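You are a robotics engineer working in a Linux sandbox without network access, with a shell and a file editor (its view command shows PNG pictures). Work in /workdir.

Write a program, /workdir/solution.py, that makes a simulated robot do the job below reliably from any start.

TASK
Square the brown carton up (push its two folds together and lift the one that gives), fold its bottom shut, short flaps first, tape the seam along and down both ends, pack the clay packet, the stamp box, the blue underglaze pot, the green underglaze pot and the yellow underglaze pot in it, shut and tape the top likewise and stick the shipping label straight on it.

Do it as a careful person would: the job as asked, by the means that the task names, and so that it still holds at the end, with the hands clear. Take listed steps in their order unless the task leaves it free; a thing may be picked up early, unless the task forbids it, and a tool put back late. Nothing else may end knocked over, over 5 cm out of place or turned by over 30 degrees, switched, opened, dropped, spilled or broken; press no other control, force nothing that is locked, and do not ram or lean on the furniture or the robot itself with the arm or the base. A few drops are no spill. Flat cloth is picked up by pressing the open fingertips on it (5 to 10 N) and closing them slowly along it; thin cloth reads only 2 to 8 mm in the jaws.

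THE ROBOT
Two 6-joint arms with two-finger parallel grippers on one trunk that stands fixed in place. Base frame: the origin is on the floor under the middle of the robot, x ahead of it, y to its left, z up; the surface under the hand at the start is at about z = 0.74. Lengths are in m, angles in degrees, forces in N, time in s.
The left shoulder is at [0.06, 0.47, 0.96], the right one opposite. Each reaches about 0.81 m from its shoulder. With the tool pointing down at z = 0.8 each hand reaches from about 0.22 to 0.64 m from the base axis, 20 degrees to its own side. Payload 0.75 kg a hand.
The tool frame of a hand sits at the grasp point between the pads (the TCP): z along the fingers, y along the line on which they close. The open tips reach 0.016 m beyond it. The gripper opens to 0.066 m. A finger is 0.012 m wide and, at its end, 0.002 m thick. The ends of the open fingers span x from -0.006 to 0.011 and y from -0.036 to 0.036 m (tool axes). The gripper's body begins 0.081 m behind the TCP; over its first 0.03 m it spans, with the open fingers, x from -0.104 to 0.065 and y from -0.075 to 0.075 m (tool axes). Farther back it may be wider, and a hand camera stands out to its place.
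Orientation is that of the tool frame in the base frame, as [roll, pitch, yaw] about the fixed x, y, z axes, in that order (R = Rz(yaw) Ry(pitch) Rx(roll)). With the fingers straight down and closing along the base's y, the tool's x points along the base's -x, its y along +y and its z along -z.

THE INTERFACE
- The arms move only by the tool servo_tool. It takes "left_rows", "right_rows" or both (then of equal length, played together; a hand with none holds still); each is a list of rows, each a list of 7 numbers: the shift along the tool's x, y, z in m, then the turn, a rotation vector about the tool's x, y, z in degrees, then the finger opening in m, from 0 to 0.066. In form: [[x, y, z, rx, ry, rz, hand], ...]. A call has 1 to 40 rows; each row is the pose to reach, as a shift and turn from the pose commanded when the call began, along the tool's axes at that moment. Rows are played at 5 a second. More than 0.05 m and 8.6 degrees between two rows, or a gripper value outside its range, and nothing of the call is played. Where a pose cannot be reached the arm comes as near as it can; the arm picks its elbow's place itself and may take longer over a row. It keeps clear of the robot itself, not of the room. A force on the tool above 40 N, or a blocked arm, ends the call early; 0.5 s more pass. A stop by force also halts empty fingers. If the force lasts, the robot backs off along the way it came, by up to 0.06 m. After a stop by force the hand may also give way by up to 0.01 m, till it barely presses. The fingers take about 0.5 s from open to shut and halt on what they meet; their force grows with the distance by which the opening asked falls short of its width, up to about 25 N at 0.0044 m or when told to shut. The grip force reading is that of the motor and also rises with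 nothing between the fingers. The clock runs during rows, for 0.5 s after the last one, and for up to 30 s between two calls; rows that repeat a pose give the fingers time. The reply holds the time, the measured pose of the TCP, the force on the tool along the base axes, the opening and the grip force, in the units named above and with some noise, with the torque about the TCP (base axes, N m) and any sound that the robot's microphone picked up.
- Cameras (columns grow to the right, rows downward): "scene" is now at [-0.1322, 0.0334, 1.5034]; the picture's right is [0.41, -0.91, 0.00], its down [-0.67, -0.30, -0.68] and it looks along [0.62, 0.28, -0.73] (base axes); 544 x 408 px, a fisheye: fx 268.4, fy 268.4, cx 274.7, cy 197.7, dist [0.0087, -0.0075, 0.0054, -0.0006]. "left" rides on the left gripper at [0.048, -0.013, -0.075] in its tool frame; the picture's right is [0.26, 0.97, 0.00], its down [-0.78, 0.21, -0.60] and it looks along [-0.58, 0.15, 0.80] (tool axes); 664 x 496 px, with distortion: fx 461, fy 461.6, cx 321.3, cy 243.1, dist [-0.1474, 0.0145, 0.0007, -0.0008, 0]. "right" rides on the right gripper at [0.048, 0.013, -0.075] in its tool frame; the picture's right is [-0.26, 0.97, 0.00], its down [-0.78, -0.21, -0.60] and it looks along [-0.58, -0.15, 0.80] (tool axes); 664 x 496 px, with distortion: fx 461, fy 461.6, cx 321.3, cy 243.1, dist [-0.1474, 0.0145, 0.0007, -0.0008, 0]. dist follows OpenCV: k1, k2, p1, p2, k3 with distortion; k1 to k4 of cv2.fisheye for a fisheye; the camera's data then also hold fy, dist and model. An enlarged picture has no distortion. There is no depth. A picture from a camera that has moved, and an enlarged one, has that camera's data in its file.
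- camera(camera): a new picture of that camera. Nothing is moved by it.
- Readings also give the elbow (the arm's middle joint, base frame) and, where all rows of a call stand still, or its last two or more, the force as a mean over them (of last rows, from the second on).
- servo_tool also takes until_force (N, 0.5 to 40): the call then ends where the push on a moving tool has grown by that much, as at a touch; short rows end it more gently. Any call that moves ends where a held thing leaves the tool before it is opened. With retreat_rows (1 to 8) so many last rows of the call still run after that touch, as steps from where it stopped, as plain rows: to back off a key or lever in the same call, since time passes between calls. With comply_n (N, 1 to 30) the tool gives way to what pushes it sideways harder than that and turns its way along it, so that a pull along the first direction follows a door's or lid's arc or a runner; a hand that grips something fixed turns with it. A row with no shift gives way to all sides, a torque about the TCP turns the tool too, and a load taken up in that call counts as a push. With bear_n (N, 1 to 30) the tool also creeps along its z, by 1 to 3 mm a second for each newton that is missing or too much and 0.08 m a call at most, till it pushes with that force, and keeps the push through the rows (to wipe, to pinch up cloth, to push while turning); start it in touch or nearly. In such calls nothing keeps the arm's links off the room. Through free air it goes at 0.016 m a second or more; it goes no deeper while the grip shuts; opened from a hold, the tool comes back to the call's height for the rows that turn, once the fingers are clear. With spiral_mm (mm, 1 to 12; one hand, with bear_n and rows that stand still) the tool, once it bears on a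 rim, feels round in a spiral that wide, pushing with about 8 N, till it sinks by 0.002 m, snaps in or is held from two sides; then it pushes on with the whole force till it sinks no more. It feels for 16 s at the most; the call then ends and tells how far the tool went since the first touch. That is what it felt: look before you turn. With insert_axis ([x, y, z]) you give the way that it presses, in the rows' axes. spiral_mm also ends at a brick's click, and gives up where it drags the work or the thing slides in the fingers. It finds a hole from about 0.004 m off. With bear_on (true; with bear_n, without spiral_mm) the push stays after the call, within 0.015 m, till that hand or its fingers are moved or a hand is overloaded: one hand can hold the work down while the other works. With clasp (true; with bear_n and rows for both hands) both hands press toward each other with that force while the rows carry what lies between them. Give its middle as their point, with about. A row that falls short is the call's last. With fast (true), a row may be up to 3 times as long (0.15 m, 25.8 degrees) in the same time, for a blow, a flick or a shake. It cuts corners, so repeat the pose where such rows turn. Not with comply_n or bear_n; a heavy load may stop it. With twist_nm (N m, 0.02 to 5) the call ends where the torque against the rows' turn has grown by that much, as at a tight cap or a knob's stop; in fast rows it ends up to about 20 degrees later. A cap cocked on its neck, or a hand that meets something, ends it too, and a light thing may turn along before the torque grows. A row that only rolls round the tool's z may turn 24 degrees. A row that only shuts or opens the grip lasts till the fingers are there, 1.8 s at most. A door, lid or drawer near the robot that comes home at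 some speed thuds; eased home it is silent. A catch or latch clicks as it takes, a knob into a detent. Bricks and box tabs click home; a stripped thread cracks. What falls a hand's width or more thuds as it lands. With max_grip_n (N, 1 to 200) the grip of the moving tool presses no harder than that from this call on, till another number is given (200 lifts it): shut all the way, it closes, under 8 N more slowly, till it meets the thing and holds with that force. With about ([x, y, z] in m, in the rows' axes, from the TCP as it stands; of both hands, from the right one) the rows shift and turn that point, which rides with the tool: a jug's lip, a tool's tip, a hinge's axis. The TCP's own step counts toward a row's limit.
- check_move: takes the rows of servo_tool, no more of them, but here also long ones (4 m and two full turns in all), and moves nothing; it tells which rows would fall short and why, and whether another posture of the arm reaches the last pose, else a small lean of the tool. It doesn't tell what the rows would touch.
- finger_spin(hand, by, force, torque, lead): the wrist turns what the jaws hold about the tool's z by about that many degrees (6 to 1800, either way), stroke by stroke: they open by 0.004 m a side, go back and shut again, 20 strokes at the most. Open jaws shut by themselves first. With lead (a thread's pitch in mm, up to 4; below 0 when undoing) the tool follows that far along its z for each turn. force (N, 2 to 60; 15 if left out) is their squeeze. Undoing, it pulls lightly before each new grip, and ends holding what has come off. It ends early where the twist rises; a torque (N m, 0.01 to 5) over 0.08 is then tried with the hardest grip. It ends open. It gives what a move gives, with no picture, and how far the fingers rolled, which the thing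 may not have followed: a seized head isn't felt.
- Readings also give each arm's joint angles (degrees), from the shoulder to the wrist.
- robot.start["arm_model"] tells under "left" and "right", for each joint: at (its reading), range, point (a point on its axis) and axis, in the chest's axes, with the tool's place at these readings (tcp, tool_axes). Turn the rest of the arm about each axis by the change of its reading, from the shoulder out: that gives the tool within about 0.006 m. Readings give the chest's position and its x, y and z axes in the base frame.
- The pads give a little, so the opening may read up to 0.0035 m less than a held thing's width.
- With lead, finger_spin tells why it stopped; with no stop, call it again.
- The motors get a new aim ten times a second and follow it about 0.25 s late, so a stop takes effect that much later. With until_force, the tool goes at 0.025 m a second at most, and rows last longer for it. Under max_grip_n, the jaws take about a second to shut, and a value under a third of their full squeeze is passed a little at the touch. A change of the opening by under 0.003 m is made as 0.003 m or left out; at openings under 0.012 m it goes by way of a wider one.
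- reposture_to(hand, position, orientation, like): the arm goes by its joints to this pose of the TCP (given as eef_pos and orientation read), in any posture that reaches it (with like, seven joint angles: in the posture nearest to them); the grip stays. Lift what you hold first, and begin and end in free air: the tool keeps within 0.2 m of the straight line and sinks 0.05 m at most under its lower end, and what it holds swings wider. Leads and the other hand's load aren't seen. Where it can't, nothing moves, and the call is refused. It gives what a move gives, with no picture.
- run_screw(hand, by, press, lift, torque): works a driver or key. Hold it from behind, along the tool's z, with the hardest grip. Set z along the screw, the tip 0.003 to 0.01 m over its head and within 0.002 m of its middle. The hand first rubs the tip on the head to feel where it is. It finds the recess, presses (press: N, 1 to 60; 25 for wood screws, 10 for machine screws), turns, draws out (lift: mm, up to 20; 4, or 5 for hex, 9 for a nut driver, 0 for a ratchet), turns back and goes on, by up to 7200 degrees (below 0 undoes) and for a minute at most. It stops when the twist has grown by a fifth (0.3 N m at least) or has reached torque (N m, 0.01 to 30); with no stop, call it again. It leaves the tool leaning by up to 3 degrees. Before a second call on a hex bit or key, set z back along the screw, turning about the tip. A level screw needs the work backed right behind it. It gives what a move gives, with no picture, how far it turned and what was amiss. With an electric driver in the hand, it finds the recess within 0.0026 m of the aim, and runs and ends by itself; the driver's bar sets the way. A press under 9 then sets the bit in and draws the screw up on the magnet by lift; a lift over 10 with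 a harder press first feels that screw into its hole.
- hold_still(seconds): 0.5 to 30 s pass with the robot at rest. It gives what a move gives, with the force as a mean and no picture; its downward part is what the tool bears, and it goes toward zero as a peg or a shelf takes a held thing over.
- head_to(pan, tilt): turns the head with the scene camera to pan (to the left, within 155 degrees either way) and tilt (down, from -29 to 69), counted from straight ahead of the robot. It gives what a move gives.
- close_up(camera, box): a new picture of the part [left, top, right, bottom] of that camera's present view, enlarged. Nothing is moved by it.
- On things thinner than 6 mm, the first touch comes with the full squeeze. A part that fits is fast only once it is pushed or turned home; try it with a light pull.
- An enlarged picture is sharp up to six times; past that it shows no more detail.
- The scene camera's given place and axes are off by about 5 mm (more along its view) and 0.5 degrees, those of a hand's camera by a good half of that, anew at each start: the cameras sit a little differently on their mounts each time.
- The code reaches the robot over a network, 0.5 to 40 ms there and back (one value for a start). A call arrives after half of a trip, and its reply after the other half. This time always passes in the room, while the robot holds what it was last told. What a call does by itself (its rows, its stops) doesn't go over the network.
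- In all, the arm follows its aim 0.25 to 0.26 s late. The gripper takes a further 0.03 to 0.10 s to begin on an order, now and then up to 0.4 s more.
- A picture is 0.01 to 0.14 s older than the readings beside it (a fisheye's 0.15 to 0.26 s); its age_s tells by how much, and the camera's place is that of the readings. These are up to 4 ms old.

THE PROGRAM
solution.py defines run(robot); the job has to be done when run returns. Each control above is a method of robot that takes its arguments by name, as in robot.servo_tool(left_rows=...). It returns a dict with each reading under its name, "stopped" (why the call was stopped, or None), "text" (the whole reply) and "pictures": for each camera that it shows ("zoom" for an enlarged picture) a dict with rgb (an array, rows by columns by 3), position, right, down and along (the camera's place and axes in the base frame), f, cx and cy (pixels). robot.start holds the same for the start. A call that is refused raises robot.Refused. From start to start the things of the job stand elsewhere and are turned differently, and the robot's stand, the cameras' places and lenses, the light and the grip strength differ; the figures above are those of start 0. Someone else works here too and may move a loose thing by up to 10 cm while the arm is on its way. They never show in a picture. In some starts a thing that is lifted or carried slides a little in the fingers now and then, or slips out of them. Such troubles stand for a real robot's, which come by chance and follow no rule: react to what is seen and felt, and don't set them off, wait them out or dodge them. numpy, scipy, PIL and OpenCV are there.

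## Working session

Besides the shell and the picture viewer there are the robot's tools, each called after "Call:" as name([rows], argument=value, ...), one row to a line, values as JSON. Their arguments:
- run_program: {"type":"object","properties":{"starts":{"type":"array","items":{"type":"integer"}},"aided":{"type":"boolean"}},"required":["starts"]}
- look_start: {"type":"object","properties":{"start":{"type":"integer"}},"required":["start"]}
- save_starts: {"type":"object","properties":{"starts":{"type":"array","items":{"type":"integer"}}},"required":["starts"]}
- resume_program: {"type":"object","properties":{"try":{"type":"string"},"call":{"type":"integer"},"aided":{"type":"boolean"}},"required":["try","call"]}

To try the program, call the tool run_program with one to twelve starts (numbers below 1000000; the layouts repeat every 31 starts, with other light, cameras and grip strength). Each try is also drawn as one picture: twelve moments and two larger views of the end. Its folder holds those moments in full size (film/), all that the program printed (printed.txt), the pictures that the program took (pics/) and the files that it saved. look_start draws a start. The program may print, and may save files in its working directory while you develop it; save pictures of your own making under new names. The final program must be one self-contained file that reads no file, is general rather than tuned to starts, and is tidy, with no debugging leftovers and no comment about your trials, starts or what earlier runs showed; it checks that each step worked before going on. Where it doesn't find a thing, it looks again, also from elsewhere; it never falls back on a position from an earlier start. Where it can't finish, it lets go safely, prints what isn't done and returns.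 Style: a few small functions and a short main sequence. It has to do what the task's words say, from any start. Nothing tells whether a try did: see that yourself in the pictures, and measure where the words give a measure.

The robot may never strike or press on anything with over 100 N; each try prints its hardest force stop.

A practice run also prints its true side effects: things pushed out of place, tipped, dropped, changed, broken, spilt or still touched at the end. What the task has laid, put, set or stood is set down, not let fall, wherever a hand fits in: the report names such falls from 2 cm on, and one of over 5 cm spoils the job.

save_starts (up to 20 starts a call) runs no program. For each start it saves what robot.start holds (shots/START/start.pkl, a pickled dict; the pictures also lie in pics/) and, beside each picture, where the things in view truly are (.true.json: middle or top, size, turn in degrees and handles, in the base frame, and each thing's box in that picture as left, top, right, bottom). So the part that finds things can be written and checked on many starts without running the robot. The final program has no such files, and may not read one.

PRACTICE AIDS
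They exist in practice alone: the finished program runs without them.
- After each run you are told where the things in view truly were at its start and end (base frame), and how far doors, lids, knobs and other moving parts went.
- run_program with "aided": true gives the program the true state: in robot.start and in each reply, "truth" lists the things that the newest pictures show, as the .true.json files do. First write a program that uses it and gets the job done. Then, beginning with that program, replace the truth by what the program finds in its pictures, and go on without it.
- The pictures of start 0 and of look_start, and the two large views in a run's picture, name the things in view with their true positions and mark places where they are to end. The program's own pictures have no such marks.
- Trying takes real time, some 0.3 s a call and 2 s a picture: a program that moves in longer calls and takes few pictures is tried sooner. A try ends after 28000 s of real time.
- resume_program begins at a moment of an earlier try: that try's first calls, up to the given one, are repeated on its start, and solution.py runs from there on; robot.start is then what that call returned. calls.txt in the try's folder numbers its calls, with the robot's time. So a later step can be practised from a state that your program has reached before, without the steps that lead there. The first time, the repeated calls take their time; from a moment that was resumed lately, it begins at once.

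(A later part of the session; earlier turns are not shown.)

```bash
cd /workdir; cat dev/p0_base.py dev/full.py
```

```text
from collections import namedtuple
from contextlib import suppress
from functools import partial
from itertools import chain, product

import cv2
import numpy as np
from scipy.optimize import least_squares
from scipy.spatial.transform import Rotation

TABLE = 0.74
X, Y, Z = np.eye(3)
ZERO = np.zeros(3)


class Failure(Exception):
    """A step did not work."""


class Dropped(Failure):
    """What a hand carried has slipped out of it."""


# ---------------------------------------------------------------- geometry

def vec(*values):
    return np.array(values, float)


def norm(v):
    return float(np.linalg.norm(v))


def unit(v):
    return np.asarray(v, float) / norm(v)


def cos(degrees):
    return np.cos(np.radians(degrees))


def sin(degrees):
    return np.sin(np.radians(degrees))


def wrap(degrees, period=360):
    return (degrees + period / 2) % period - period / 2


def heading(degrees):
    return X * cos(degrees) + Y * sin(degrees)


def azimuth(v):
    return float(np.degrees(np.arctan2(v[1], v[0])))


def level(p, z=0.0):
    return vec(p[0], p[1], z)


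def turned(rotvec):
    return Rotation.from_rotvec(rotvec, degrees=True).as_matrix()


def rot(axis, degrees):
    return turned(unit(axis) * degrees)


def rotvec(R):
    return Rotation.from_matrix(R).as_rotvec(degrees=True)


def frame(z, y=None, x=None):
    """Tool axes with the fingers along z, and y or x as near as can be to the one given."""
    z = unit(z)
    y = unit(np.cross(z, x) if y is None else y - np.dot(y, z) * z)
    return np.column_stack([np.cross(y, z), y, z])


def sloped(direction, degrees):
    """A level direction, tipped down."""
    return direction * cos(degrees) - Z * sin(degrees)


DOWN = frame(-Z, Y)


# ---------------------------------------------------------------- arms

UPPER_ARM, FOREARM, HAND, BEND = 0.3058, 0.3, 0.1997, 11.27
TIP, OPEN, REACH = 0.016, 0.066, 0.58
JOINT_RANGE = np.array([[-172, 172], [-100, 68], [5, 175], [-172, 172], [-102, 124], [-172, 172]])
STIFFNESS = vec(75, 230, 160, 100, 170, 12)
FRICTION = vec(0.25, 0.5, 0.38, 0.14, 0.12, 0.38)
SAG = vec(0, 0.4, 0.1, 0, 0, 0)

# A waypoint: place, axes, opening, and the force that the hand is to exert. None keeps what was.
Way = namedtuple('Way', 'p R grip push', defaults=(None,) * 4)


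class Arm:
    """The readings, the aim and the kinematics of one arm."""

    def __init__(self, side, reply):
        self.side, self.sign = side, 1 if side == 'left' else -1
        self.shoulder = vec(0.06, 0.47 * self.sign, 0.96)
        self.hold(0, ZERO, ZERO)
        self.read(reply)
        self.aim_here(min(self.width, OPEN))

    def read(self, reply):
        key = self.side + '_'
        if key + 'eef_pos' in reply:
            self.p = np.array(reply[key + 'eef_pos'])
            self.R = Rotation.from_euler('xyz', reply[key + 'orientation'], degrees=True).as_matrix()
            self.force = np.array(reply[key + 'contact_force'])
            self.width = reply[key + 'width']
            self.q = np.array(reply[key + 'joint angles'])[[0, 1, 3, 4, 5, 6]]

    def hold(self, weight, middle, lever):
        """The weight in the hand, its middle and the point that pushes (tool axes)."""
        self.weight, self.middle, self.lever = weight, middle, lever

    def aim_here(self, grip):
        self.goal = Way(self.p, self.R, grip, ZERO)
        self.command = (self.p, self.R)
        self.goal_q, self.slack = self.q, np.zeros(6)

    def chain(self, q):
        """The tool's place and axes, the joints' axes and a point on each."""
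        base = rot(Z, -self.sign * q[0])
        elbow = self.shoulder + base @ rot(Y, q[1] + BEND) @ Z * UPPER_ARM
        fore = base @ rot(Y, q[1] + q[2])
        wrist = elbow + fore @ Z * FOREARM
        roll = fore @ rot(Z, -self.sign * q[3])
        R = roll @ rot(Y, q[4]) @ rot(Z, -self.sign * q[5])
        axes = [-self.sign * Z, base @ Y, base @ Y, -self.sign * fore @ Z, roll @ Y, -self.sign * R @ Z]
        return wrist + R @ Z * HAND, R, np.array(axes), np.array([self.shoulder] * 2 + [elbow] + [wrist] * 3)

    def solve(self, p, R, near=None):
        """Joint angles for a pose (those nearest to near, else with the wrist bent down), or None."""
        w = p - R @ Z * HAND - self.shoulder
        d = norm(w)
        if not 0.1 < d < UPPER_ARM + FOREARM - 0.003:
            return None
        lean = np.degrees(np.arctan2(norm(w[:2]), w[2]))
        upper = lean - np.degrees(np.arccos((UPPER_ARM ** 2 + d * d - FOREARM ** 2) / (2 * UPPER_ARM * d))) - BEND
        fore = lean + np.degrees(np.arccos((FOREARM ** 2 + d * d - UPPER_ARM ** 2) / (2 * FOREARM * d)))
        M = (rot(Z, azimuth(w)) @ rot(Y, fore)).T @ R
        found = []
        for s in (1, -1):
            q = vec(-self.sign * azimuth(w), upper, fore - upper, -self.sign * azimuth(s * M[:, 2]),
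                    s * np.degrees(np.arccos(np.clip(M[2, 2], -1, 1))), -self.sign * azimuth(s * M[2] * (-1, 1, 1)))
            if np.all((q > JOINT_RANGE[:, 0]) & (q < JOINT_RANGE[:, 1])):
                found.append(q)
        return min(found, key=lambda q: q[4] < 0 if near is None else norm(q - near), default=None)

    def compensate(self, way):
        """The pose to command so that the soft joints come to rest at way and exert its push."""
        q = self.solve(way.p, way.R, self.goal_q)
        if q is None:
            return way.p, way.R
        self.slack = np.clip(self.slack + (q - self.goal_q) * 4, -FRICTION, FRICTION)
        self.goal_q = q
        _, _, axes, points = self.chain(q)
        torque = sum(np.sum(axes * np.cross(way.p + way.R @ at - points, force), axis=1)
                     for at, force in ((self.lever, way.push), (self.middle, Z * self.weight)))
        return self.chain(q + self.slack - SAG + np.degrees(torque / STIFFNESS))[:2]

    def trim(self, gain=0.8):
        """Take what the free arm misses its goal by as an offset of the command."""
        p, R = self.command
        self.command = (p + gain * (self.p - self.goal.p), turned(gain * rotvec(self.R @ self.goal.R.T)) @ R)

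    def tip(self):
        return self.p + self.R @ Z * TIP

    def reaches(self, way):
        """Whether the arm gets there at ease, with its wrist bent down."""
        if not 0.2 < norm(way.p - way.R @ Z * HAND - self.shoulder) < 0.594:
            return False
        q = self.solve(way.p, way.R)
        return q is not None and q[1] < 66.5 and 15 < q[4] < 118 and abs(q[5]) < 150

    def touch(self, point, R, grip=None, push=None):
        """The waypoint with the fingertips at point; the hand leans from R as far as its reach needs."""
        axis = np.cross(R @ Z, point - self.shoulder)
        for lean in range(45):
            leant = rot(axis, lean) @ R
            wrist = point - leant @ Z * (HAND + TIP) - self.shoulder
            if norm(wrist) < REACH + min(0, 0.15 * (wrist[2] + 0.03)):
                break
        return Way(point - leant @ Z * TIP, leant, grip, push)


def between(a, b, t):
    return Way(a.p + (b.p - a.p) * t, turned(rotvec(b.R @ a.R.T) * t) @ a.R, b.grip, a.push + (b.push - a.push) * t)


def at_tip(point, R, grip=None, push=None, across=0.0):
    """The waypoint that puts the fingertips (or the point across from their middle) at point."""
    return Way(point - R @ vec(0, across, TIP), R, grip, push)


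class Robot:
    """Both arms and the cameras."""

    def __init__(self, api):
        self.api = api
        self.left, self.right = Arm('left', api.start), Arm('right', api.start)
        self.arms = (self.left, self.right)
        self.scene, self.correction, self.heard = None, None, []

    def call(self, name, **arguments):
        reply = getattr(self.api, name)(**arguments)
        for arm in self.arms:
            arm.read(reply)
        self.heard += [sound for line in reply['text'].splitlines() if line.startswith('heard:') for sound in line[6:].replace(',', ' ').split()]
        return reply

    def move(self, paths, speed=0.08, turn=30, **options):
        """Play {arm: waypoints} together, waypoint by waypoint. False if the arms were stopped."""
        paths = {arm: [path] if isinstance(path, Way) else list(path) for arm, path in paths.items()}
        steps, last = [], {arm: arm.goal for arm in paths}
        for i in range(max(map(len, paths.values()))):
            ends = {arm: Way(*(old if new is None else new for new, old in zip(path[min(i, len(path) - 1)], last[arm])))
                    for arm, path in paths.items()}
            seconds = max(max(norm(ends[a].p - last[a].p) / speed, norm(rotvec(ends[a].R @ last[a].R.T)) / turn,
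                              norm(ends[a].push - last[a].push) / 15) for a in paths)
            count = max(1, int(np.ceil(seconds * 5 - 1e-6)))
            steps += [{a: between(last[a], ends[a], (k + 1) / count) for a in paths} for k in range(count)]
            last = ends
        while steps:
            part, steps = steps[:32], steps[32:]
            stopped = self.play(part, options)
            if stopped and 'held thing' not in stopped:
                return False
            if stopped and any(arm.weight and arm.side in stopped for arm in paths):
                raise Dropped('a thing slipped out of the hand')
            if stopped:
                misses = [sum(norm(step[arm].p - arm.p) + norm(step[arm].R - arm.R) / 10 for arm in paths) for step in part]
                steps = part[np.argmin(misses) + 1:] + steps
        return True

    def play(self, steps, options):
        tracks = {arm: [(*arm.compensate(step[arm]), step[arm].grip) for step in steps] for arm in steps[0]}
        gap = max(max(norm(t[0][0] - a.command[0]) / 0.045, norm(rotvec(t[0][1] @ a.command[1].T)) / 8)
                  for a, t in tracks.items())
        rows = {}
        for arm, track in tracks.items():
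            p0, R0 = arm.command
            first = [(*between(Way(p0, R0, 0, ZERO), Way(*track[0][:2], 0, ZERO), k / np.ceil(gap))[:2], track[0][2])
                     for k in range(1, int(np.ceil(gap)))]
            rows[arm.side + '_rows'] = [[*map(float, R0.T @ (p - p0)), *map(float, rotvec(R0.T @ R)), float(grip)]
                                        for p, R, grip in first + track]
        reply = self.call('servo_tool', **rows, **options)
        for arm, track in tracks.items():
            arm.goal, arm.command = steps[-1][arm], track[-1][:2]
            if reply['stopped']:
                arm.aim_here(arm.goal.grip)
            elif abs(arm.q[3] - arm.goal_q[3]) > 120:
                arm.goal_q = arm.q
        return reply['stopped']

    def fly(self, paths, speed=0.17, turn=36):
        """A move through free air."""
        if not self.move(paths, speed, turn):
            raise Failure('an arm met something on its way')
        for arm in paths:
            arm.trim()

    def swing(self, goals, speed=0.17, near=None):
        """Go to {arm: waypoint} by the joints."""
        goals = {arm: arm.touch(way.p + way.R @ Z * TIP, *way[1:]) if arm.solve(way.p, way.R) is None else way for arm, way in goals.items()}
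        ends = {arm: arm.solve(way.p, way.R, near) for arm, way in goals.items()}
        if any(q is None for q in ends.values()):
            raise Failure('a pose is out of reach')
        poses = {arm: [arm.chain(arm.goal_q + (q - arm.goal_q) * t)[:2] for t in np.linspace(0, 1, 201)]
                 for arm, q in ends.items()}
        pace = np.max([[max(norm(b[0] - a[0]) / speed, norm(rotvec(b[1] @ a[1].T)) / 36) for a, b in zip(ps, ps[1:])]
                       for ps in poses.values()], axis=0).cumsum()
        marks = np.searchsorted(pace, np.linspace(0, pace[-1], int(pace[-1] * 5.5) + 2)[1:] - 1e-9) + 1
        self.fly({arm: [Way(*ps[k], goals[arm].grip, goals[arm].push) for k in marks] for arm, ps in poses.items()},
                 speed * 1.1, 39)

    def look(self, pan=-8, tilt=52):
        """Turn the head, and check its camera on the base plate."""
        self.call('head_to', pan=pan, tilt=tilt)
        picture = self.call('camera', camera='scene')['pictures']['scene']
        self.correction = calibration(picture)
        self.scene = corrected(picture, *self.correction)

    def picture(self, arm):
        return corrected(self.call('camera', camera=arm.side)['pictures'][arm.side], gains=self.correction[2])

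    def zoom(self, point, radius):
        """An enlarged picture from the head's camera of what lies within radius of point."""
        u, v = project(self.scene, point)[0]
        half = radius / norm(point - self.scene['position']) * self.scene['f']
        height, width = self.scene['rgb'].shape[:2]
        box = [max(0, u - half), max(0, v - half), min(width - 1, u + half), min(height - 1, v + half)]
        return corrected(self.call('close_up', camera='scene', box=[int(b) for b in box])['pictures']['zoom'], *self.correction)

    def rest(self, *arms):
        """Take these arms up and out of the way."""
        goals = {arm: Way(vec(0.3, 0.47 * arm.sign, 1.08), DOWN, OPEN, ZERO) for arm in arms}
        if all(norm(arm.goal.p - way.p) < 0.001 for arm, way in goals.items()):
            return
        low = [arm for arm in arms if arm.goal.p[2] < 1.0]
        if low:
            self.fly({arm: arm.touch(level(arm.tip(), min(1.02, arm.p[2] + 0.12)), arm.goal.R, None, ZERO) for arm in low})
        self.swing(goals)

    def find(self, name, finder, point, radius, free=()):
        """What finder makes of a picture round point; failing that, with the free arms away and the head turned."""
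        for attempt in range(3):
            if attempt:
                if free:
                    self.rest(*free)
                self.look(-8 + 12 * (-1) ** attempt, 52 + 2 * attempt)
            found = finder(self.zoom(point, radius + 0.05 * attempt))
            if found:
                return found
        raise Failure(f'the {name} is not to be seen')


# ---------------------------------------------------------------- cameras

def lens(picture):
    matrix = np.array([[picture['f'], 0, picture['cx']], [0, picture.get('fy', picture['f']), picture['cy']], [0, 0, 1]])
    axes = np.array([picture['right'], picture['down'], picture['along']], float)
    return matrix, np.array(picture.get('dist', np.zeros(5)), float), axes


def project(picture, points):
    matrix, dist, axes = lens(picture)
    q = (np.reshape(points, (-1, 3)) - picture['position']) @ axes.T
    flat = q[:, :2] / np.maximum(q[:, 2:], 1e-3)
    if picture.get('model') == 'fisheye':
        return cv2.fisheye.distortPoints(flat[:, None], matrix, dist)[:, 0]
    r2 = np.minimum(np.sum(flat ** 2, axis=1, keepdims=True), 2)
    return flat * (1 + dist[0] * r2 + dist[1] * r2 ** 2) * matrix.diagonal()[:2] + matrix[:2, 2]


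def rays(picture, pixels):
    matrix, dist, axes = lens(picture)
    undistort = cv2.fisheye.undistortPoints if picture.get('model') == 'fisheye' else cv2.undistortPoints
    flat = undistort(np.array(pixels, float).reshape(-1, 1, 2), matrix, dist)[:, 0]
    return flat @ axes[:2] + axes[2]


def on_level(picture, pixels, z):
    d = rays(picture, pixels)
    return picture['position'] + d * ((z - picture['position'][2]) / d[:, 2:])
STEPS=[('clear',clear_the_table),('open',open_carton),('stand',stand_up),('bring',lambda b,B:bring_to(b,B,B.station(BOTTOM_UP),0)),
 ('spread',lambda b,B:(spread_long_flaps(b,B.box),bring_to(b,B,B.station(BOTTOM_UP),-15))),('short',shut_short_flaps),('long',seal),('flip',turn_over),('flare',flare),('pack',pack_all),
 ('back',bring_back),('short2',shut_short_flaps),('long2',seal),('label',stick_label)]
def main(b):
    b.quiet=True; B=b.bench=b.bench or Bench(b); names=[n for n,_ in STEPS]
    if b.mem.get('step','').startswith('tape'):
        log('## tape'); log('   strip ok',tape(b,B)); B.see_box(90,90); b.mem['step']='label' if b.mem['step']=='tape2' else 'flip'
        if LAST=='=': return
    for n,f in STEPS[names.index(FIRST or b.mem.get('step','clear')):names.index(b.mem['step'] if LAST=='=' else LAST or names[-1])+1]:
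        b.mem['step']=n; log('##',n,b.n); f(b,B)
```

```bash
cd /workdir; cat dev/p2_flat.py dev/p2_moves.py
```

```text
# ---------------------------------------------------------------- the lying carton

def together(steps):
    return {arm: [step[arm] for step in steps] for arm in steps[0]}


def slide_flat(bot, flat, goal):
    """Press the right hand's spread fingertips on the carton's middle, and slide and turn it to goal."""
    right, shift = bot.right, goal.p - flat.p

    def way(share, force, rise=0.0):
        yaw = flat.yaw + (goal.yaw - flat.yaw) * share
        spot = flat.p + (shift + np.clip(shift / 2, -0.009, 0.009)) * share + heading(yaw + 90) * 0.025
        return right.touch(level(spot, FLAT.points[0, 2] + rise), rot(Z, yaw + 90) @ DOWN, 0.05, -Z * force)

    bot.swing({right: way(0, 0, 0.14)})
    bot.fly({right: way(0, 0, 0.025)})
    bot.move({right: [way(share, 8) for share in np.linspace(0, 1, 9)]}, 0.07)
    bot.fly({right: [way(1, 0), way(1, 0, 0.14)]})


def bring_flat_in(bot, bench):
    """Slide the flat carton to where both hands reach its folds, clear of the feeder and the tape gun."""
    x = max(bench.near + 0.035, np.clip(bench.label.p[0] - 0.225, 0.33, max(0.38, bench.near + 0.07)))
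    hub, handle = (bench.gun.p + rot(Z, bench.gun.yaw) @ part for part in (HUB, HANDLE))
    goal = Place(vec(x, max(-0.13, hub[1] + 0.34, handle[1] + 0.29), TABLE), -90)
    for _ in range(5):
        bot.rest(*bot.arms)
        flat = bench.see_flat()
        log(bot.n, 'flat', mm(flat.p - goal.p), round(flat.yaw))
        if abs(flat.p - goal.p)[0] < 0.01 and abs(flat.p - goal.p)[1] < 0.025 and abs(flat.yaw - goal.yaw) < 7:
            return
        slide_flat(bot, flat, goal)
    raise Failure('the flat carton cannot be slid into place')


class Folds:
    """The poses of both hands on the lying carton: the left one stops the left fold, the right one takes the right fold round."""

    def __init__(self, bot, tube):
        self.left, self.right, self.u = bot.left, bot.right, heading(tube.yaw)
        self.stop, self.foot = tube.p - self.u * 0.113 + Z * 0.002, tube.p + self.u * LENGTH / 2 + Z * BOARD

    def wall(self, angle, radius=WIDTH):
        return (self.u * cos(angle) + Z * sin(angle)) * radius

    def side_by_side(self, angle, push):
        R = frame(sloped(-self.u, 54), x=-Z)
        return at_tip(self.foot + self.wall(angle) + R @ X * 0.006, R, 0.05, push)

    def astride(self, angle, push):
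        """The fold in the jaws, which open as it does."""
        slope, opening = np.interp(angle, (84, 100, 135), (42, 56, 68)), np.interp(angle, (42, 60, 88, 100), (0.022, 0.034, 0.054, OPEN))
        R, steep = frame(sloped(-self.u, slope), x=np.cross(self.u, Z)), max(angle, slope)
        depth = opening * cos(slope) / sin(steep) - BOARD / np.tan(np.radians(steep / 2))
        tip = self.foot + self.wall(angle) - self.wall(steep, depth) + self.wall(steep - 90, BOARD)
        return at_tip(tip, R, opening, push, across=-opening / 2 * np.sign(R[2, 1]))

    def ways(self, hold, angle, force=0, down=0, out=0, up=0):
        along = unit(self.u * LENGTH + self.wall(angle))
        R = frame(sloped(self.u, np.interp(angle, (11, 43, 85), (65, 58, 43))), x=np.cross(self.u, Z))
        ways = {self.left: at_tip(self.stop, R, 0, self.u * force - Z * min(3, max(down, force / 6))), self.right: hold(angle, -along * force - Z * down)}
        return {arm: way._replace(p=way.p - self.u * out * arm.sign + Z * up) for arm, way in ways.items()}

    def felt(self, direction):
        """Take over from the hands where the flat carton's folds are in that direction."""
        missed = [direction * ((arm.p - way.p) @ direction) for arm, way in self.ways(self.side_by_side, 2).items()]
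        self.stop, self.foot = self.stop + missed[0], self.foot + missed[1]


def lift_fold(bot, folds):
    """Push the folds together, with the fingertips on the table, and lift the right one."""
    ways = partial(folds.ways, folds.side_by_side)
    bot.swing(ways(2, out=0.03, up=0.12))
    bot.fly(ways(2, out=0.025, up=0.025), 0.1)
    bot.move(ways(2, 0, 3, out=0.025, up=-0.002), 0.04)
    folds.felt(Z)
    bot.move(ways(2, 7, 2), 0.04)
    folds.felt(folds.u)
    bot.move(ways(2, 18, 2), 0.04)
    bot.move(together([ways(*pose) for pose in ((7, 18), (13, 16), (25, 11), (45, 7), (62, 5), (82, 4))]), 0.05)
    bot.call('hold_still', seconds=2)
    bot.fly(together([ways(60, out=0.04, up=0.01), ways(60, out=0.07, up=0.13)]), 0.1)


def overfold(bot, folds, start, seconds):
    """Take the lifted fold and press the carton over as far as it goes, so that it springs back to square."""
    left, right = bot.arms
    ways = partial(folds.ways, folds.astride)

    def wide(pose):
        return {left: pose[left], right: pose[right]._replace(grip=OPEN)}

    bot.swing(wide(ways(start, out=0.04, up=0.13)))
    bot.fly(wide(ways(start, out=0.035, up=0.02)), 0.1)
    bot.move(together([{left: ways(start, out=0.015)[left], right: wide(ways(start))[right]}] + [ways(start, force) for force in (0, 1, 2, 3)]), 0.04)
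    bot.move(together([ways(angle, 4, np.interp(angle, (84, 96), (0, 7))) for angle in (*np.linspace(start, 60, 4), 70, 80, 88, 96)]), 0.05)
    bot.angles()
    bot.move({left: ways(96, out=0.05)[left], right: folds.astride(99, -folds.u * 2 - Z * 9)}, 0.08)
    bot.move({left: ways(96, out=0.15, up=0.1)[left], right: [folds.astride(angle, -folds.u * 2 - Z * down) for angle, down in ((101, 8), (110, 5), (122, 3), (135, 3))]}, 0.08)
    bot.move({right: Way(push=-Z * 14)})
    bot.call('hold_still', seconds=seconds)
    bot.move({right: [folds.astride(angle, -Z * down) for angle, down in ((133, 3), (120, 2), (108, 2), (98, 1))]
              + [wide(ways(98, out=0.02 + gap, up=gap))[right] for gap in (0.015, 0.08)]}, 0.07)


def open_carton(bot, bench):
    """Lift the fold, and fold the carton over till it stays square by itself."""
    for _ in range(6):
        if not bench.tube or bench.tube.angle < 18:
            bring_flat_in(bot, bench)
            bench.tube = Tube(bench.flat.p - heading(bench.flat.yaw) * (WIDTH / 2 + 0.01), bench.flat.yaw, 33)
            lift_fold(bot, Folds(bot, bench.tube))
            bench.see_tube(vec(0.003, 0.008, 2, 1.5))
        else:
            overfold(bot, Folds(bot, bench.tube), bench.tube.angle, 5)
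            bench.tube = bench.tube._replace(p=bench.tube.p + heading(bench.tube.yaw) * 0.01, angle=91)
            if bench.see_tube(vec(0.005, 0.008, 2, 3)).angle > 82:
                return
    raise Failure('the carton does not open')


def stand_up(bot, bench):
    """Pinch the upper bottom flap, draw the carton nearer and tip it over its far end, so that it stands bottom up."""
    right, tube, depth = bot.right, bench.tube, WIDTH + 0.005
    ahead, across = heading(tube.yaw + 90), heading(tube.yaw)

    def way(edge, tilt, slope, grip=0, out=ZERO):
        hinge = edge - sloped(ahead, tilt) * 0.187 + sloped(ahead, tilt - 90) * depth
        return Way(hinge - sloped(ahead, slope) * 0.05 + out, frame(sloped(ahead, slope), x=across), grip)

    start = tube.p + ahead * 0.131 + across * WIDTH * cos(tube.angle)
    end = start - ahead * (start[0] + depth / 2 - bench.station(0).top[0] - 0.01)
    before = way(start, 0, 25, OPEN, -sloped(ahead, 25) * 0.06 - Z * 0.035)
    bot.swing({right: before._replace(p=before.p + Z * 0.1)})
    bot.fly({right: before}, 0.1)
    bot.move({right: [way(start, 0, 25, grip, -Z * down) for grip, down in ((OPEN, 0.018), (0.04, 0.01), (0.02, 0), (0, 0), (0, 0), (0, 0), (0, 0))]}, 0.05)
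    clear_of_plate = start - ahead * max(0, start[0] - PLATE[0, 0] - 0.26)
    bot.move({right: [way(start, 15, 40), way(clear_of_plate, 28, 52), way(end, 30, 53)]})
    bot.angles()
    bot.move({right: [way(end, tilt, slope, 0, -Z * down) for tilt, slope, down in
                      ((37, 55, 0.007), (45, 57, 0.009), (60, 59, 0.009), (75, 60, 0.006), (90, 60, 0))]})
    bot.move({right: [Way(grip=0.04), Way()]})
    bot.fly({right: right.touch(right.goal.p - right.goal.R @ Z * 0.07, right.goal.R)})
    bench.box = box_at(level(end + ahead * depth / 2, BOTTOM_UP), tube.yaw + 180)


# ---------------------------------------------------------------- moving the upright carton

# The clasp: its turn from the seam, and how far the fingertips are from the carton's middle and below its top.
SLANT, CLASP_REACH, CLASP_DEPTH = 34.7, 0.107, 0.066


def along_short_flaps(bot, box, angle, radius, opening, lift=0):
    """Each hand along a short flap that leans outward by angle, the flap between its jaws."""
    ways = {}
    for arm in bot.arms:
        along = Z * cos(angle) + np.cross(Z, box.s) * arm.sign * sin(angle)
        R = frame(-along, x=-box.s)
        ways[arm] = arm.touch(box.top - Z * 0.004 + box.t * arm.sign * LENGTH / 2 + along * radius + R @ Z * TIP, R, opening, Z * lift)
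    return ways


def only(arms, ways):
    return {arm: ways[arm] for arm in arms}


def pinch_short_flaps(bot, arms, box, angle):
    bot.swing(only(arms, along_short_flaps(bot, box, angle, 0.14, OPEN)))
    bot.fly(only(arms, along_short_flaps(bot, box, angle, 0.055, OPEN)), 0.1)
    bot.move({arm: [Way(grip=grip) for grip in (0.045, 0.03, 0.02, 0.012, 0, 0, 0)] for arm in arms})


def bend_short_flaps(bot, box, start, end):
    bot.move(together([along_short_flaps(bot, box, angle, 0.055, 0) for angle in np.linspace(start, end, 6)]), 0.06)


def carry(bot, box, goal, angle, lift=0.5):
    """Move the carton, and shear it, by its pinched short flaps."""
    turns = [wrap(azimuth(b) - azimuth(a)) for a, b in zip(box[1:3], goal[1:3])]
    path = [Box(box.top + (goal.top - box.top) * k + Z * 0.003, rot(Z, turns[0] * k) @ box.t, rot(Z, turns[1] * k) @ box.s) for k in np.linspace(0, 1, 7)]
    bot.move(together([along_short_flaps(bot, at, angle, 0.055, 0, lift) for at in path] + [along_short_flaps(bot, goal, angle, 0.055, 0)]), 0.06)


def let_go_of_short_flaps(bot, arms, box, angle):
    bot.move(only(arms, together([along_short_flaps(bot, box, angle, radius, opening)
                                  for radius, opening in ((0.055, 0.02), (0.055, 0.04), (0.055, 0.06), (0.14, 0.06))])), 0.1)


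def skew(box):
    """By how much the short walls are turned from square."""
    return wrap(azimuth(box.s) - azimuth(box.t) + 90)


def near_to(box, goal):
    return norm(box.top - goal.top) < 0.02 and abs(wrap(azimuth(box.t) - azimuth(goal.t))) < 4 and abs(skew(box)) < 6.5


def bring_to(bot, bench, goal, long, short=0):
    """Stand the open carton at goal."""
    for _ in range(4):
        if near_to(bench.see_box(long, short), goal):
            return
        pinch_short_flaps(bot, bot.arms, bench.box, -short)
        carry(bot, bench.box, goal, -short, 0.5 if bench.goods else 2)
        let_go_of_short_flaps(bot, bot.arms, goal, -short)
        bench.box = goal
    raise Failure('the carton cannot be moved into place')


def clasp(bot, centre, direction, roll, force=0, gap=0.0, tilt=6):
    """The open jaws astride two opposite corners; at roll 0 the cameras are up, at -180 down."""
    ways = {}
    for arm in bot.arms:
        out = heading(direction) * arm.sign
        R = rot(np.cross(out, Z), tilt) @ rot(heading(direction), roll) @ frame(-out, x=Z)
        ways[arm] = at_tip(centre + out * (CLASP_REACH + gap), R, OPEN, -out * force, across=-0.006)
    return ways


def take_by_corners(bot, bench):
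    for _ in range(3):
        box = bench.see_box(90, 90)
        centre, direction = box.top - Z * CLASP_DEPTH, azimuth(box.t) - SLANT
        bot.swing(clasp(bot, centre + Z * 0.08, direction, 12, 0, 0.075))
        bot.fly(clasp(bot, centre, direction, 12, 0, 0.055))
        bot.move(together([clasp(bot, centre, direction, 12, 0, 0.012), clasp(bot, centre, direction, 12, 8)]), 0.04)
        log('   clasp', round(norm(bot.left.tip() - bot.right.tip()) - 2 * CLASP_REACH, 3), *bot.arms); bot.zoom(centre, .2); bot.angles()
        if norm(bot.left.tip() - bot.right.tip()) < 2 * CLASP_REACH + 0.018:
            return centre, direction
        bot.fly(together([clasp(bot, centre, direction, 12, 0, 0.055), clasp(bot, centre + Z * 0.08, direction, 12, 0, 0.075)]))
    raise Failure('the carton cannot be clasped')


def turn_over(bot, bench):
    """Clasp the carton by two corners, lift it, roll it over and set it on its bottom."""
    centre, direction = take_by_corners(bot, bench)
    air = vec(max(0.38, bench.near + 0.06), -0.04, 0.99)
    end = level(air, TABLE + CLASP_DEPTH + 0.008)
    bot.move(together([clasp(bot, *pose, 15) for pose in ((centre, direction, 12), (centre + Z * 0.04, direction, 12), (air, 100, 12), (air, 100, -78), (air, 100, -168), (end + Z * 0.03, 100, -168))]))
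    log('   turned', *bot.arms); bot.angles()
    bot.move(clasp(bot, end, 100, -168, 15), 0.04)
    log('   set', *bot.arms); bot.angles()
    bot.fly(together([clasp(bot, end, 100, -168), clasp(bot, end + Z * 0.01, 100, -168, 0, 0.055), clasp(bot, end + Z * 0.12, 100, -168, 0, 0.075, 30)]), 0.1)
    bench.box = box_at(level(air, TOP_UP), 70)
```

```bash
cd /workdir; cat dev/p3_flaps.py dev/p4_tape.py
```

```text
# ---------------------------------------------------------------- the flaps

# The angles at which the far and the near flap stand while the carton is packed.
LAID_OUT = (-62, -13)


def hook(arm, hinge, way, angle, radius, R, opening, force, gap):
    """The jaws astride a flap that is bent toward way by angle, the hind fingertip gap behind its middle."""
    behind = Z * sin(angle) - way * cos(angle)
    ahead = R[:, 1] * np.sign(R[:, 1] @ way)
    tip = hinge + (Z * cos(angle) + way * sin(angle)) * radius + behind * gap
    return arm.touch(tip + ahead * opening / 2, R, opening, -behind * force)


def on_short_flaps(bot, box, angle, radius, slope, opening, force=0, gap=0.004):
    hinge = box.top - Z * 0.004 + box.s * 0.008
    return {arm: hook(arm, hinge + box.t * arm.sign * LENGTH / 2, -box.t * arm.sign, angle, radius,
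                      rot(box.t, -6) @ frame(sloped(-box.t * arm.sign, slope), x=-box.s), opening, force, gap)
            for arm in bot.arms}


def astride_long_flap(arm, box, angle, radius, roll, opening, gap=0.0, force=0):
    """The left hand on the far flap or the right one on the near flap, which is bent outward by angle."""
    R = rot(np.cross(Z, box.s), roll * arm.sign) @ frame(sloped(-box.t * arm.sign, 73 - 7 * arm.sign), x=box.t * arm.sign)
    return hook(arm, box.top + box.s * arm.sign * WIDTH / 2 + box.t * 0.05, box.s * arm.sign, angle, radius, R, opening, force, gap)


def outside_long_flap(arm, box, angle, radius, force=0):
    """The left hand's shut fingers on the far flap; the right hand faces the near one, its fingers side by side."""
    along, behind = (Z * cos(a) - box.s * arm.sign * sin(a) for a in (angle, angle - 90))
    if arm.sign > 0:
        R, opening = rot(np.cross(Z, box.s), np.interp(angle, (-10, 40), (25, 0))) @ frame(sloped(-box.t, 63), x=box.t), 0
    else:
        R, opening = frame(sloped(box.s, np.interp(angle, (-70, -15), (76, 56))), x=-Z), 0.06
    return arm.touch(box.top + box.t * 0.005 + box.s * arm.sign * WIDTH / 2 + along * radius + behind * 0.006, R, opening, -behind * force)


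def bear(bot, ways, forces):
    """Go to ways(forces), adding to each hand's force for as long as its soft arm lags. The forces that it took."""
    for _ in range(4):
        goals = ways(*forces)
        bot.move(goals, 0.05)
        lags = np.array([(goals[arm].p - arm.p) @ unit(goals[arm].push) if arm in goals else 0 for arm in bot.arms])
        bot.snap(); bot.st(bot.bench.box, ii(forces) + ' ' + mm(lags))
        forces = np.clip(forces + np.clip(lags * 200, -3, 3), 1, 15)
        if lags.max() < 0.009:
            break
    return forces


def spread_long_flaps(bot, box):
    """Pinch both long flaps and bend them a little outward, so that the short ones pass between them."""
    def ways(*poses):
        return {arm: [astride_long_flap(arm, box, *pose) for pose in poses] for arm in bot.arms}

    bot.swing({arm: astride_long_flap(arm, box, 0, 0.125, 0, 0.06, 0.03) for arm in bot.arms})
    bot.fly(ways((0, 0.042, 0, 0.06, 0.03)), 0.1)
    bot.move(ways(*[(0, 0.042, 0, opening, opening / 2) for opening in (0.04, 0.025, 0.012, 0, 0, 0)],
                  *[(angle, 0.042, angle, 0) for angle in (12, 24, 36, 36, 36)]), 0.06)
    bot.fly(ways((18, 0.042, 18, 0), (16, 0.042, 16, 0.03, 0.015), (16, 0.042, 16, 0.06, 0.03), (12, 0.125, 12, 0.06, 0.03)), 0.1)


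def lay_far_flap_out(bot, box):
    """The right hand holds the carton by the root of the near flap, while the left one presses the far flap flat."""
    left, right = bot.arms
    far, near = (partial(astride_long_flap, arm, box) for arm in bot.arms)
    start, lean = -box.flaps[::2]

    def pressing(angle, force, _=0):
        backing = near(lean, 0.016, lean, 0)._replace(push=-box.s * force * cos(angle) - Z * 5)
        return {left: far(angle, 0.053, 0, 0.048, 0, force), right: backing}

    bot.swing({left: far(0, 0.125, 0, 0.06, 0.015), right: near(lean, 0.125, lean, 0.05, 0.025)})
    bot.fly({left: far(start, 0.053, 0, 0.06, 0.018), right: near(lean, 0.016, lean, 0.05, 0.025)}, 0.1)
    bot.move({left: far(start, 0.053, 0, 0.048, 0.004), right: [near(lean, 0.016, lean, opening, opening / 2) for opening in (0.03, 0.015, 0, 0, 0)]}, 0.06)
    forces = vec(7, 0)
    for angle in (36, 54, 72, 88, 104):
        forces = bear(bot, partial(pressing, angle), forces)
    bot.call('hold_still', seconds=5)
    bot.move({left: [far(80, 0.054, 0, 0.05, 0.006, 3), far(52, 0.056, 0, 0.05, 0.018)], right: Way(push=ZERO)}, 0.1)
    bot.move({right: [near(lean, 0.016, lean, opening, opening / 2) for opening in (0.02, 0.05, 0.05)]})
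    bot.fly({left: far(30, 0.125, 0, 0.05, 0.018), right: near(lean, 0.125, lean, 0.05, 0.025)}, 0.1)


def fold_short_flaps(bot, box):
    """Fold both short flaps far into the carton and hold them till they spring back no farther than level."""
    bot.swing(on_short_flaps(bot, box, 0, 0.125, 75, 0.06, gap=0.032))
    bot.fly(on_short_flaps(bot, box, 0, 0.052, 75, 0.06, gap=0.032))
    bot.move(together([on_short_flaps(bot, box, *pose) for pose in
                       ((0, 0.054, 72, 0.046, 0, 0.018), (0, 0.054, 70, 0.046, 1), (30, 0.054, 64, 0.046, 2), (55, 0.054, 60, 0.046, 2),
                        (75, 0.052, 60, 0.044, 2), (92, 0.046, 64, 0.02, 3), (120, 0.04, 76, 0.014, 3), (145, 0.038, 86, 0.014, 4), (170, 0.038, 94, 0.014, 6))]), 0.06)
    bot.call('hold_still', seconds=8)
    bot.angles(); bot.zoom(box.top, .25)
    bot.move(together([on_short_flaps(bot, box, angle, radius, slope, 0.014, 0, 0.012) for angle, radius, slope in
                       ((140, 0.038, 86), (105, 0.035, 76), (40, 0.06, 72), (10, 0.125, 72))]))


def fold_long_flaps(bot, box):
    """Get under both long flaps from outside. The left hand backs the carton at the far flap's hinge while the near flap is shut."""
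    left, right = bot.arms
    far, near = (partial(outside_long_flap, arm, box) for arm in bot.arms)
    under_far, under_near = np.minimum(box.flaps[::2], 0) - 25
    back = partial(far, -10, 0.02 if box.flaps[0] < 15 else -0.008)
    outside = {left: far(min(under_far, -60), 0.104), right: near(min(under_near, -60), 0.104)}
    bot.swing({arm: way._replace(p=level(way.p, box.top[2] + 0.125)) for arm, way in outside.items()})
    bot.fly(outside, 0.1)
    bot.move({left: [far(under_far, 0.06), far(-15, 0.056, 1), back(1)], right: [near(under_near, 0.06), near(-15, 0.057, 1)]}, 0.06)
    forces = vec(7, 6)
    for angle in (12, 38):
        forces = bear(bot, lambda backing, force: {left: back(backing), right: near(angle, 0.057, force)}, forces)
    bot.move({left: [back(forces[0] * 0.6), back(0), far(-15, 0.056)], right: [near(62, 0.053, 5), near(92, 0.046, 11)]}, 0.05)
    forces = vec(6, 0)
    for angle in (10, 35, 60):
        forces = bear(bot, lambda force, _: {left: far(angle, 0.057, force)}, forces)
    bot.move({left: far(92, 0.052, 9)}, 0.05)
    bot.snap(); bot.st(box)
    bot.call('hold_still', seconds=6)
    bot.move({left: [far(75, 0.05), far(35, 0.055), far(0, 0.12)]})


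def hold_long_flaps(bot, box):
    """The left hand comes down astride the seam and holds both flaps shut."""
    left = bot.left
    R = frame(sloped(-box.t, 56), x=box.t)
    ways = [hook(left, box.top + box.s * WIDTH / 2 + box.t * 0.08, -box.s, angle, radius, R, 0.048, force, gap)
            for angle, radius, force, gap in ((20, 0.11, 0, 0.01), (40, 0.056, 0, 0.01), (65, 0.052, 1, 0.004), (90, 0.051, 5, 0.004), (90, 0.051, 11, 0.004))]
    bot.fly({left: ways[0]})
    bot.fly({left: ways[1]}, 0.08)
    bot.move({left: ways[2:]}, 0.05)


def flare(bot, bench):
    """Take the open carton to where the left hand reaches into it, and bend its flaps out of the way."""
    goal = bench.packing_place()
    bring_to(bot, bench, goal, 0)
    spread_long_flaps(bot, bench.box)
    box = bench.see_box(-13, 0)
    for _ in range(3):
        lay_far_flap_out(bot, box)
        box = bench.see_box(LAID_OUT, 0)
        if box.flaps[0] < -48:
            break
    else:
        raise Failure('the far flap does not stay open')
    pinch_short_flaps(bot, bot.arms, box, 0)
    carry(bot, box, goal, 0)
    bend_short_flaps(bot, goal, 0, 85)
    bot.call('hold_still', seconds=5)
    bend_short_flaps(bot, goal, 85, 50)
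    let_go_of_short_flaps(bot, [bot.left], goal, 50)
    bench.box = goal


def bring_back(bot, bench):
    """Raise the short flaps again and take the full carton to the station."""
    box, goal = bench.see_box(LAID_OUT, -50), bench.station(TOP_UP)
    pinch_short_flaps(bot, bot.arms, box, 50)
    bend_short_flaps(bot, box, 50, 0)
    carry(bot, box, goal, 0, 2)
    let_go_of_short_flaps(bot, bot.arms, goal, 0)
    bench.box = goal
    bring_to(bot, bench, goal, LAID_OUT, -12)


def shut_short_flaps(bot, bench):
    for _ in range(3):
        fold_short_flaps(bot, bench.box)
        if min(bench.see_box(bench.box.flaps[::2], 92).flaps[1::2]) > 78:
            return
    raise Failure('the short flaps do not stay down')


def shut_long_flaps(bot, bench):
    """Fold the long flaps, which the left hand goes on holding."""
    right = bot.right
    for _ in range(4):
        if min(bench.box.flaps[::2]) > 70:
            hold_long_flaps(bot, bench.box)
        else:
            fold_long_flaps(bot, bench.box)
            box = bench.see_box((55, 90), 90, free=())
            if box.flaps[0] > 25 and box.flaps[2] > 72 and (right.tip() - box.top) @ box.s > -0.055 and right.tip()[2] < box.top[2] + 0.025:
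                hold_long_flaps(bot, box)
            bot.fly({right: [Way(push=ZERO), Way(right.goal.p + Z * 0.02), Way(right.goal.p - box.s * 0.12 + Z * 0.1)]})
        if bot.left.goal.push[2] < -5 and min(bench.see_box(90, 90, free=[right]).flaps[::2]) > 76:
            return
        bench.see_box(np.minimum(bench.box.flaps[::2], 50), 92)
    raise Failure('the long flaps do not shut')


# ---------------------------------------------------------------- the tape gun

NOSE, GUN_MIDDLE = vec(0.195, 0, -0.029), vec(0.058, 0.01, 0)
PIVOT = 36
# By how much the roller gives way for each newton, as the handle twists in the jaws.
GIVE = 0.0023
ROLLER_RADIUS = 0.012
GUN_GRIP = Way(vec(0, 0, -0.002), frame(sloped(X, 90 - PIVOT), x=X))


def with_gun(point, place, axes, grip=0, push=None, held=GUN_GRIP):
    """The waypoint that brings that point of the gun to place."""
    return Way(place + axes @ (held.p - point), axes @ held.R, grip, push)


def on_its_nose(grip_point, yaw, tilt, grip=0, push=None):
    """The gun tipped up from where it lies. Up to PIVOT it turns between the fingers of the upright hand."""
    way = with_gun(NOSE, grip_point + rot(Z, yaw) @ NOSE, rot(Z, yaw) @ rot(Y, tilt), grip, push)
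    return way._replace(R=rot(Z, yaw) @ rot(Y, max(tilt, PIVOT)) @ GUN_GRIP.R)


def tipping_place(arm, gun):
    """Where, drawn back and turned as little as can be, the wrist can tip the gun up."""
    for change, back in sorted(product(range(-20, 21), np.arange(0, 0.17, 0.02)), key=lambda pair: abs(pair[0]) + 150 * pair[1]):
        place = Place(gun.p - heading(gun.yaw) * back, gun.yaw + change)
        ways = [on_its_nose(gun.p, place.yaw, 0), on_its_nose(*place[:2], 0), on_its_nose(*place[:2], PIVOT), raised(place)]
        joints = [arm.solve(*way[:2]) for way in ways]
        if all(q is not None and q[2] > 32 and q[4] > 0 and abs(q[5]) < 170 and abs(q[5] - joints[0][5]) < 90 for q in joints):
            return place
    raise Failure('the tape gun is out of reach')


def raised(place):
    way = on_its_nose(*place[:2], 50)
    return way._replace(p=way.p + Z * 0.08 - heading(place.yaw) * 0.03, push=ZERO)


def gun_aloft(box):
    return with_gun(GUN_GRIP.p, vec(0.4, -0.4, 1.14), rot(Z, azimuth(box.t) + 90) @ rot(Y, 55))


def try_gun(bot, gun, place):
    """Take the handle lightly, tip the gun up on its nose, grip it hard and lift it."""
    right, way = bot.right, on_its_nose(gun.p, place.yaw, 0, 0.056)
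    bot.swing({right: right.touch(way.p + Z * 0.12, way.R, 0.056)})
    bot.fly({right: way._replace(p=way.p + Z * 0.055)})
    if not (bot.move({right: way}, 0.05, until_force=20) and bot.move({right: [Way(grip=0)] * 7}, max_grip_n=12) and 0.018 < right.width < 0.031):
        return False
    bot.move({right: [on_its_nose(*place[:2], tilt, 0, Z * 2.5) for tilt in (1, 12, 24, PIVOT)]}, 0.06)
    bot.move({right: [Way()] * 4}, max_grip_n=200)
    right.hold(4.5, *(GUN_GRIP.R.T @ (point - GUN_GRIP.p) for point in (GUN_MIDDLE, ROLLER)))
    with suppress(Dropped):
        bot.fly({right: raised(place)}, 0.1)
    return right.width > 0.015


def take_gun(bot, bench):
    """Where the gun lay, and where it was tipped up."""
    right, home = bot.right, None
    for _ in range(5):
        gun = bench.see_gun()
        place = tipping_place(right, gun)
        log('   gun', mm(gun.p), round(gun.yaw), mm(place.p - gun.p), round(place.yaw - gun.yaw))
        if try_gun(bot, gun, place):
            bot.swing({right: gun_aloft(bench.box)})
            return (gun, place) if home is None else (home, tipping_place(right, home))
        if right.weight and home is None:
            home = gun
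        let_go(bot, right, 0.056, TABLE + 0.16)
        bot.rest(right)
    raise Failure('the tape gun cannot be picked up')


def put_gun_back(bot, gun, place, box):
    right = bot.right
    bot.fly({right: gun_aloft(box)})
    bot.swing({right: raised(place)})
    bot.move({right: on_its_nose(*place[:2], PIVOT, 0, -Z * 2)}, 0.06)
    right.hold(0, ZERO, ZERO)
    bot.move({right: [on_its_nose(*place[:2], tilt, 0, -Z * 2) for tilt in (PIVOT, PIVOT, PIVOT, 24, 12, 0, 0)]
              + [on_its_nose(gun.p, place.yaw, 0, 0, ZERO)]}, 0.06, max_grip_n=12)
    bot.move({right: [Way(grip=0.05)] * 3}, max_grip_n=200)
    bot.fly({right: right.touch(right.goal.p + Z * 0.12, right.goal.R)})


class Roller:
    """Steers the gun's roller in the carton's axes: along the seam, across it and up."""

    def __init__(self, bot, box):
        self.bot, self.arm, self.top = bot, bot.right, box.top
        self.axes = np.column_stack([box.t, box.s, Z])
        self.held, self.miss, self.aim, self.strayed = GUN_GRIP, ZERO, ZERO, 0

    def way(self, along, up, pitch, ahead=0, down=0):
        """The handle is raised by pitch from the way that the gun rolls. Where the arm's reach needs it, the gun leans or is less pitched."""
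        t, s, _ = self.axes.T
        self.aim, push = self.top + self.axes @ (along, 0, up), t * ahead - Z * down
        for ease in np.linspace(0, 1, 60):
            angle = np.interp(ease, (0.2, 1), (pitch, 80))
            axes = frame(-s, x=-t * cos(angle) - Z * sin(angle)) @ rot(Y, np.interp(pitch, (30, 100), (4, 1)) + min(6, 30 * ease))
            soft = axes @ unit(np.cross(Z, ROLLER))
            way = with_gun(ROLLER, self.aim - self.miss + soft * (soft @ push) * GIVE, axes, 0, push, self.held)
            if norm(way.p - way.R @ Z * HAND - self.arm.shoulder) < 0.592:
                break
        return way

    def go(self, *poses, speed=0.045):
        """What is heard on the way: tape that comes off the roll rips, and snaps where it parts."""
        self.bot.heard = []
        for pose in poses:
            if not self.bot.move({self.arm: [self.way(*pose)]}, speed):
                raise Failure('the tape gun is stuck')
            rep(self.bot, Box(self.top, *self.axes.T[:2]), mm(pose[:2]) + ' ' + ii(pose[2:]))
        return self.bot.heard

    def see_hanging(self):
        """Measure how the gun really hangs from the hand."""
        arm, held = self.arm, self.held
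        axes = arm.R @ held.R.T
        origin = arm.p - axes @ held.p
        origin, axes = self.bot.find('tape gun', lambda picture: find_held_gun(picture, origin, axes, held.p), origin + axes @ X * 0.11, 0.135)
        self.held = Way(axes.T @ (arm.p - origin), axes.T @ arm.R)
        arm.lever = self.held.R.T @ (ROLLER - self.held.p)
        log(self.bot.n, 'seen', mm((origin + axes @ ROLLER - self.top) @ self.axes), 'held', mm(self.held.p - GUN_GRIP.p), ii(rotvec(GUN_GRIP.R @ self.held.R.T)))

    def follow(self, along, pitch, share=0.0):
        """Roll on along the top. Then make up for the height felt, for what the roller is seen to miss the seam by, and for that share of its lag."""
        arm, sounds = self.arm, self.go((along, ROLLER_RADIUS, pitch, 1, 9))
        self.miss = self.miss - Z * 0.7 * (arm.p - arm.goal.p + (arm.R - arm.goal.R) @ arm.lever)[2]
        seen = find_roller(self.bot.zoom(self.aim, 0.11), self.aim, *self.axes.T[:2])
        if seen:
            off = (seen.p - self.aim) @ self.axes
            self.miss, self.strayed = self.miss + self.axes @ (off * (share, 0.7, 0)), max(self.strayed, abs(off[1]))
        log(self.bot.n, 'seen', mm((seen.p - self.top) @ self.axes) if seen else '0 no', 'miss', mm(self.miss @ self.axes))
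        return sounds


def roll_tape(bot, box):
    """Up the far end, along the seam and down the near end, the left hand keeping the carton shut and in place. True if one strip lies all the way."""
    left, right = bot.arms
    roller, slant = Roller(bot, box), frame(sloped(rot(Z, -54) @ -box.t, 48), x=-X)
    bot.fly({right: roller.way(-0.1, 0.06, 110)}, 0.12)
    for _ in range(2):
        roller.see_hanging()
        bot.fly({right: roller.way(-0.11, 0.05, 110)}, 0.05)
    roller.go((-0.155, 0.04, 115), (-0.15, -0.042, 134), speed=0.1)
    roller.go((-0.126, -0.042, 134), (-0.125, -0.032, 134, 9))
    start = roller.go((-0.125, 0.002, 130, 8))
    top = roller.go((-0.125, 0.008, 124, 1), (-0.12, 0.034, 116), (-0.092, 0.028, 108))
    top = top + roller.follow(-0.092, 103) + roller.follow(-0.055, 94) + roller.follow(-0.015, 84)
    bot.fly({left: [Way(push=ZERO), Way(left.goal.p + Z * 0.03 + box.t * 0.02), Way(left.goal.p + Z * 0.05 + box.t * 0.06 + box.s * 0.12),
                    left.touch(box.top + box.s * 0.16 + Z * 0.05, slant, 0)]})
    top += roller.follow(0.025, 74) + roller.follow(0.06, 67, 0.6) + roller.follow(0.085, 63, 0.8)
    top += roller.go((0.102, ROLLER_RADIUS, 61, 1, 8), (0.108, 0.014, 60, 0, 1), (0.118, 0.024, 50), (0.124, 0.022, 30))
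    spot = box.top - box.t * 0.03 + box.s * 0.03
    bot.fly({left: left.touch(spot + Z * 0.04, slant)})
    bot.move({left: left.touch(spot + Z * 0.003, slant, 0, -Z * 15)}, 0.04)
    top += roller.go((0.137, 0.01, 28), (0.137, -0.014, 24), (0.126, -0.016, 23))
    end = roller.go((0.126, -0.02, 23, -6), (0.126, -0.045, 23, -6))
    roller.go((0.126, -0.045, 45, -5), (0.126, -0.045, 60, -4))
    roller.go((0.17, -0.04, 60), (0.17, 0.07, 75), speed=0.1)
    bot.fly({left: [Way(push=ZERO), Way(left.goal.p + Z * 0.03), Way(left.goal.p + Z * 0.1 + Y * 0.15)]})
    log('   strip', start, 'snap' in top, end, round(roller.strayed, 3))
    return 'rip' in start and 'rip' in end and 'snap' not in start + top + end and roller.strayed < 0.018


def tape(bot, bench):
    """One stroke of the gun over the flaps that the left hand holds shut. True if it went well."""
    box = bench.box._replace(top=bench.box.top + Z * BOARD)
    gun, place = take_gun(bot, bench)
    try:
        return roll_tape(bot, box)
    finally:
        if bot.right.width > 0.015:
            put_gun_back(bot, gun, place, box)


def seal(bot, bench):
    """Shut the long flaps and tape them, till a whole strip holds them."""
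    for _ in range(4):
        shut_long_flaps(bot, bench)
        if tape(bot, bench) & (min(bench.see_box(90, 90).flaps[::2]) > 78):
            return
    raise Failure('the tape does not hold')
```

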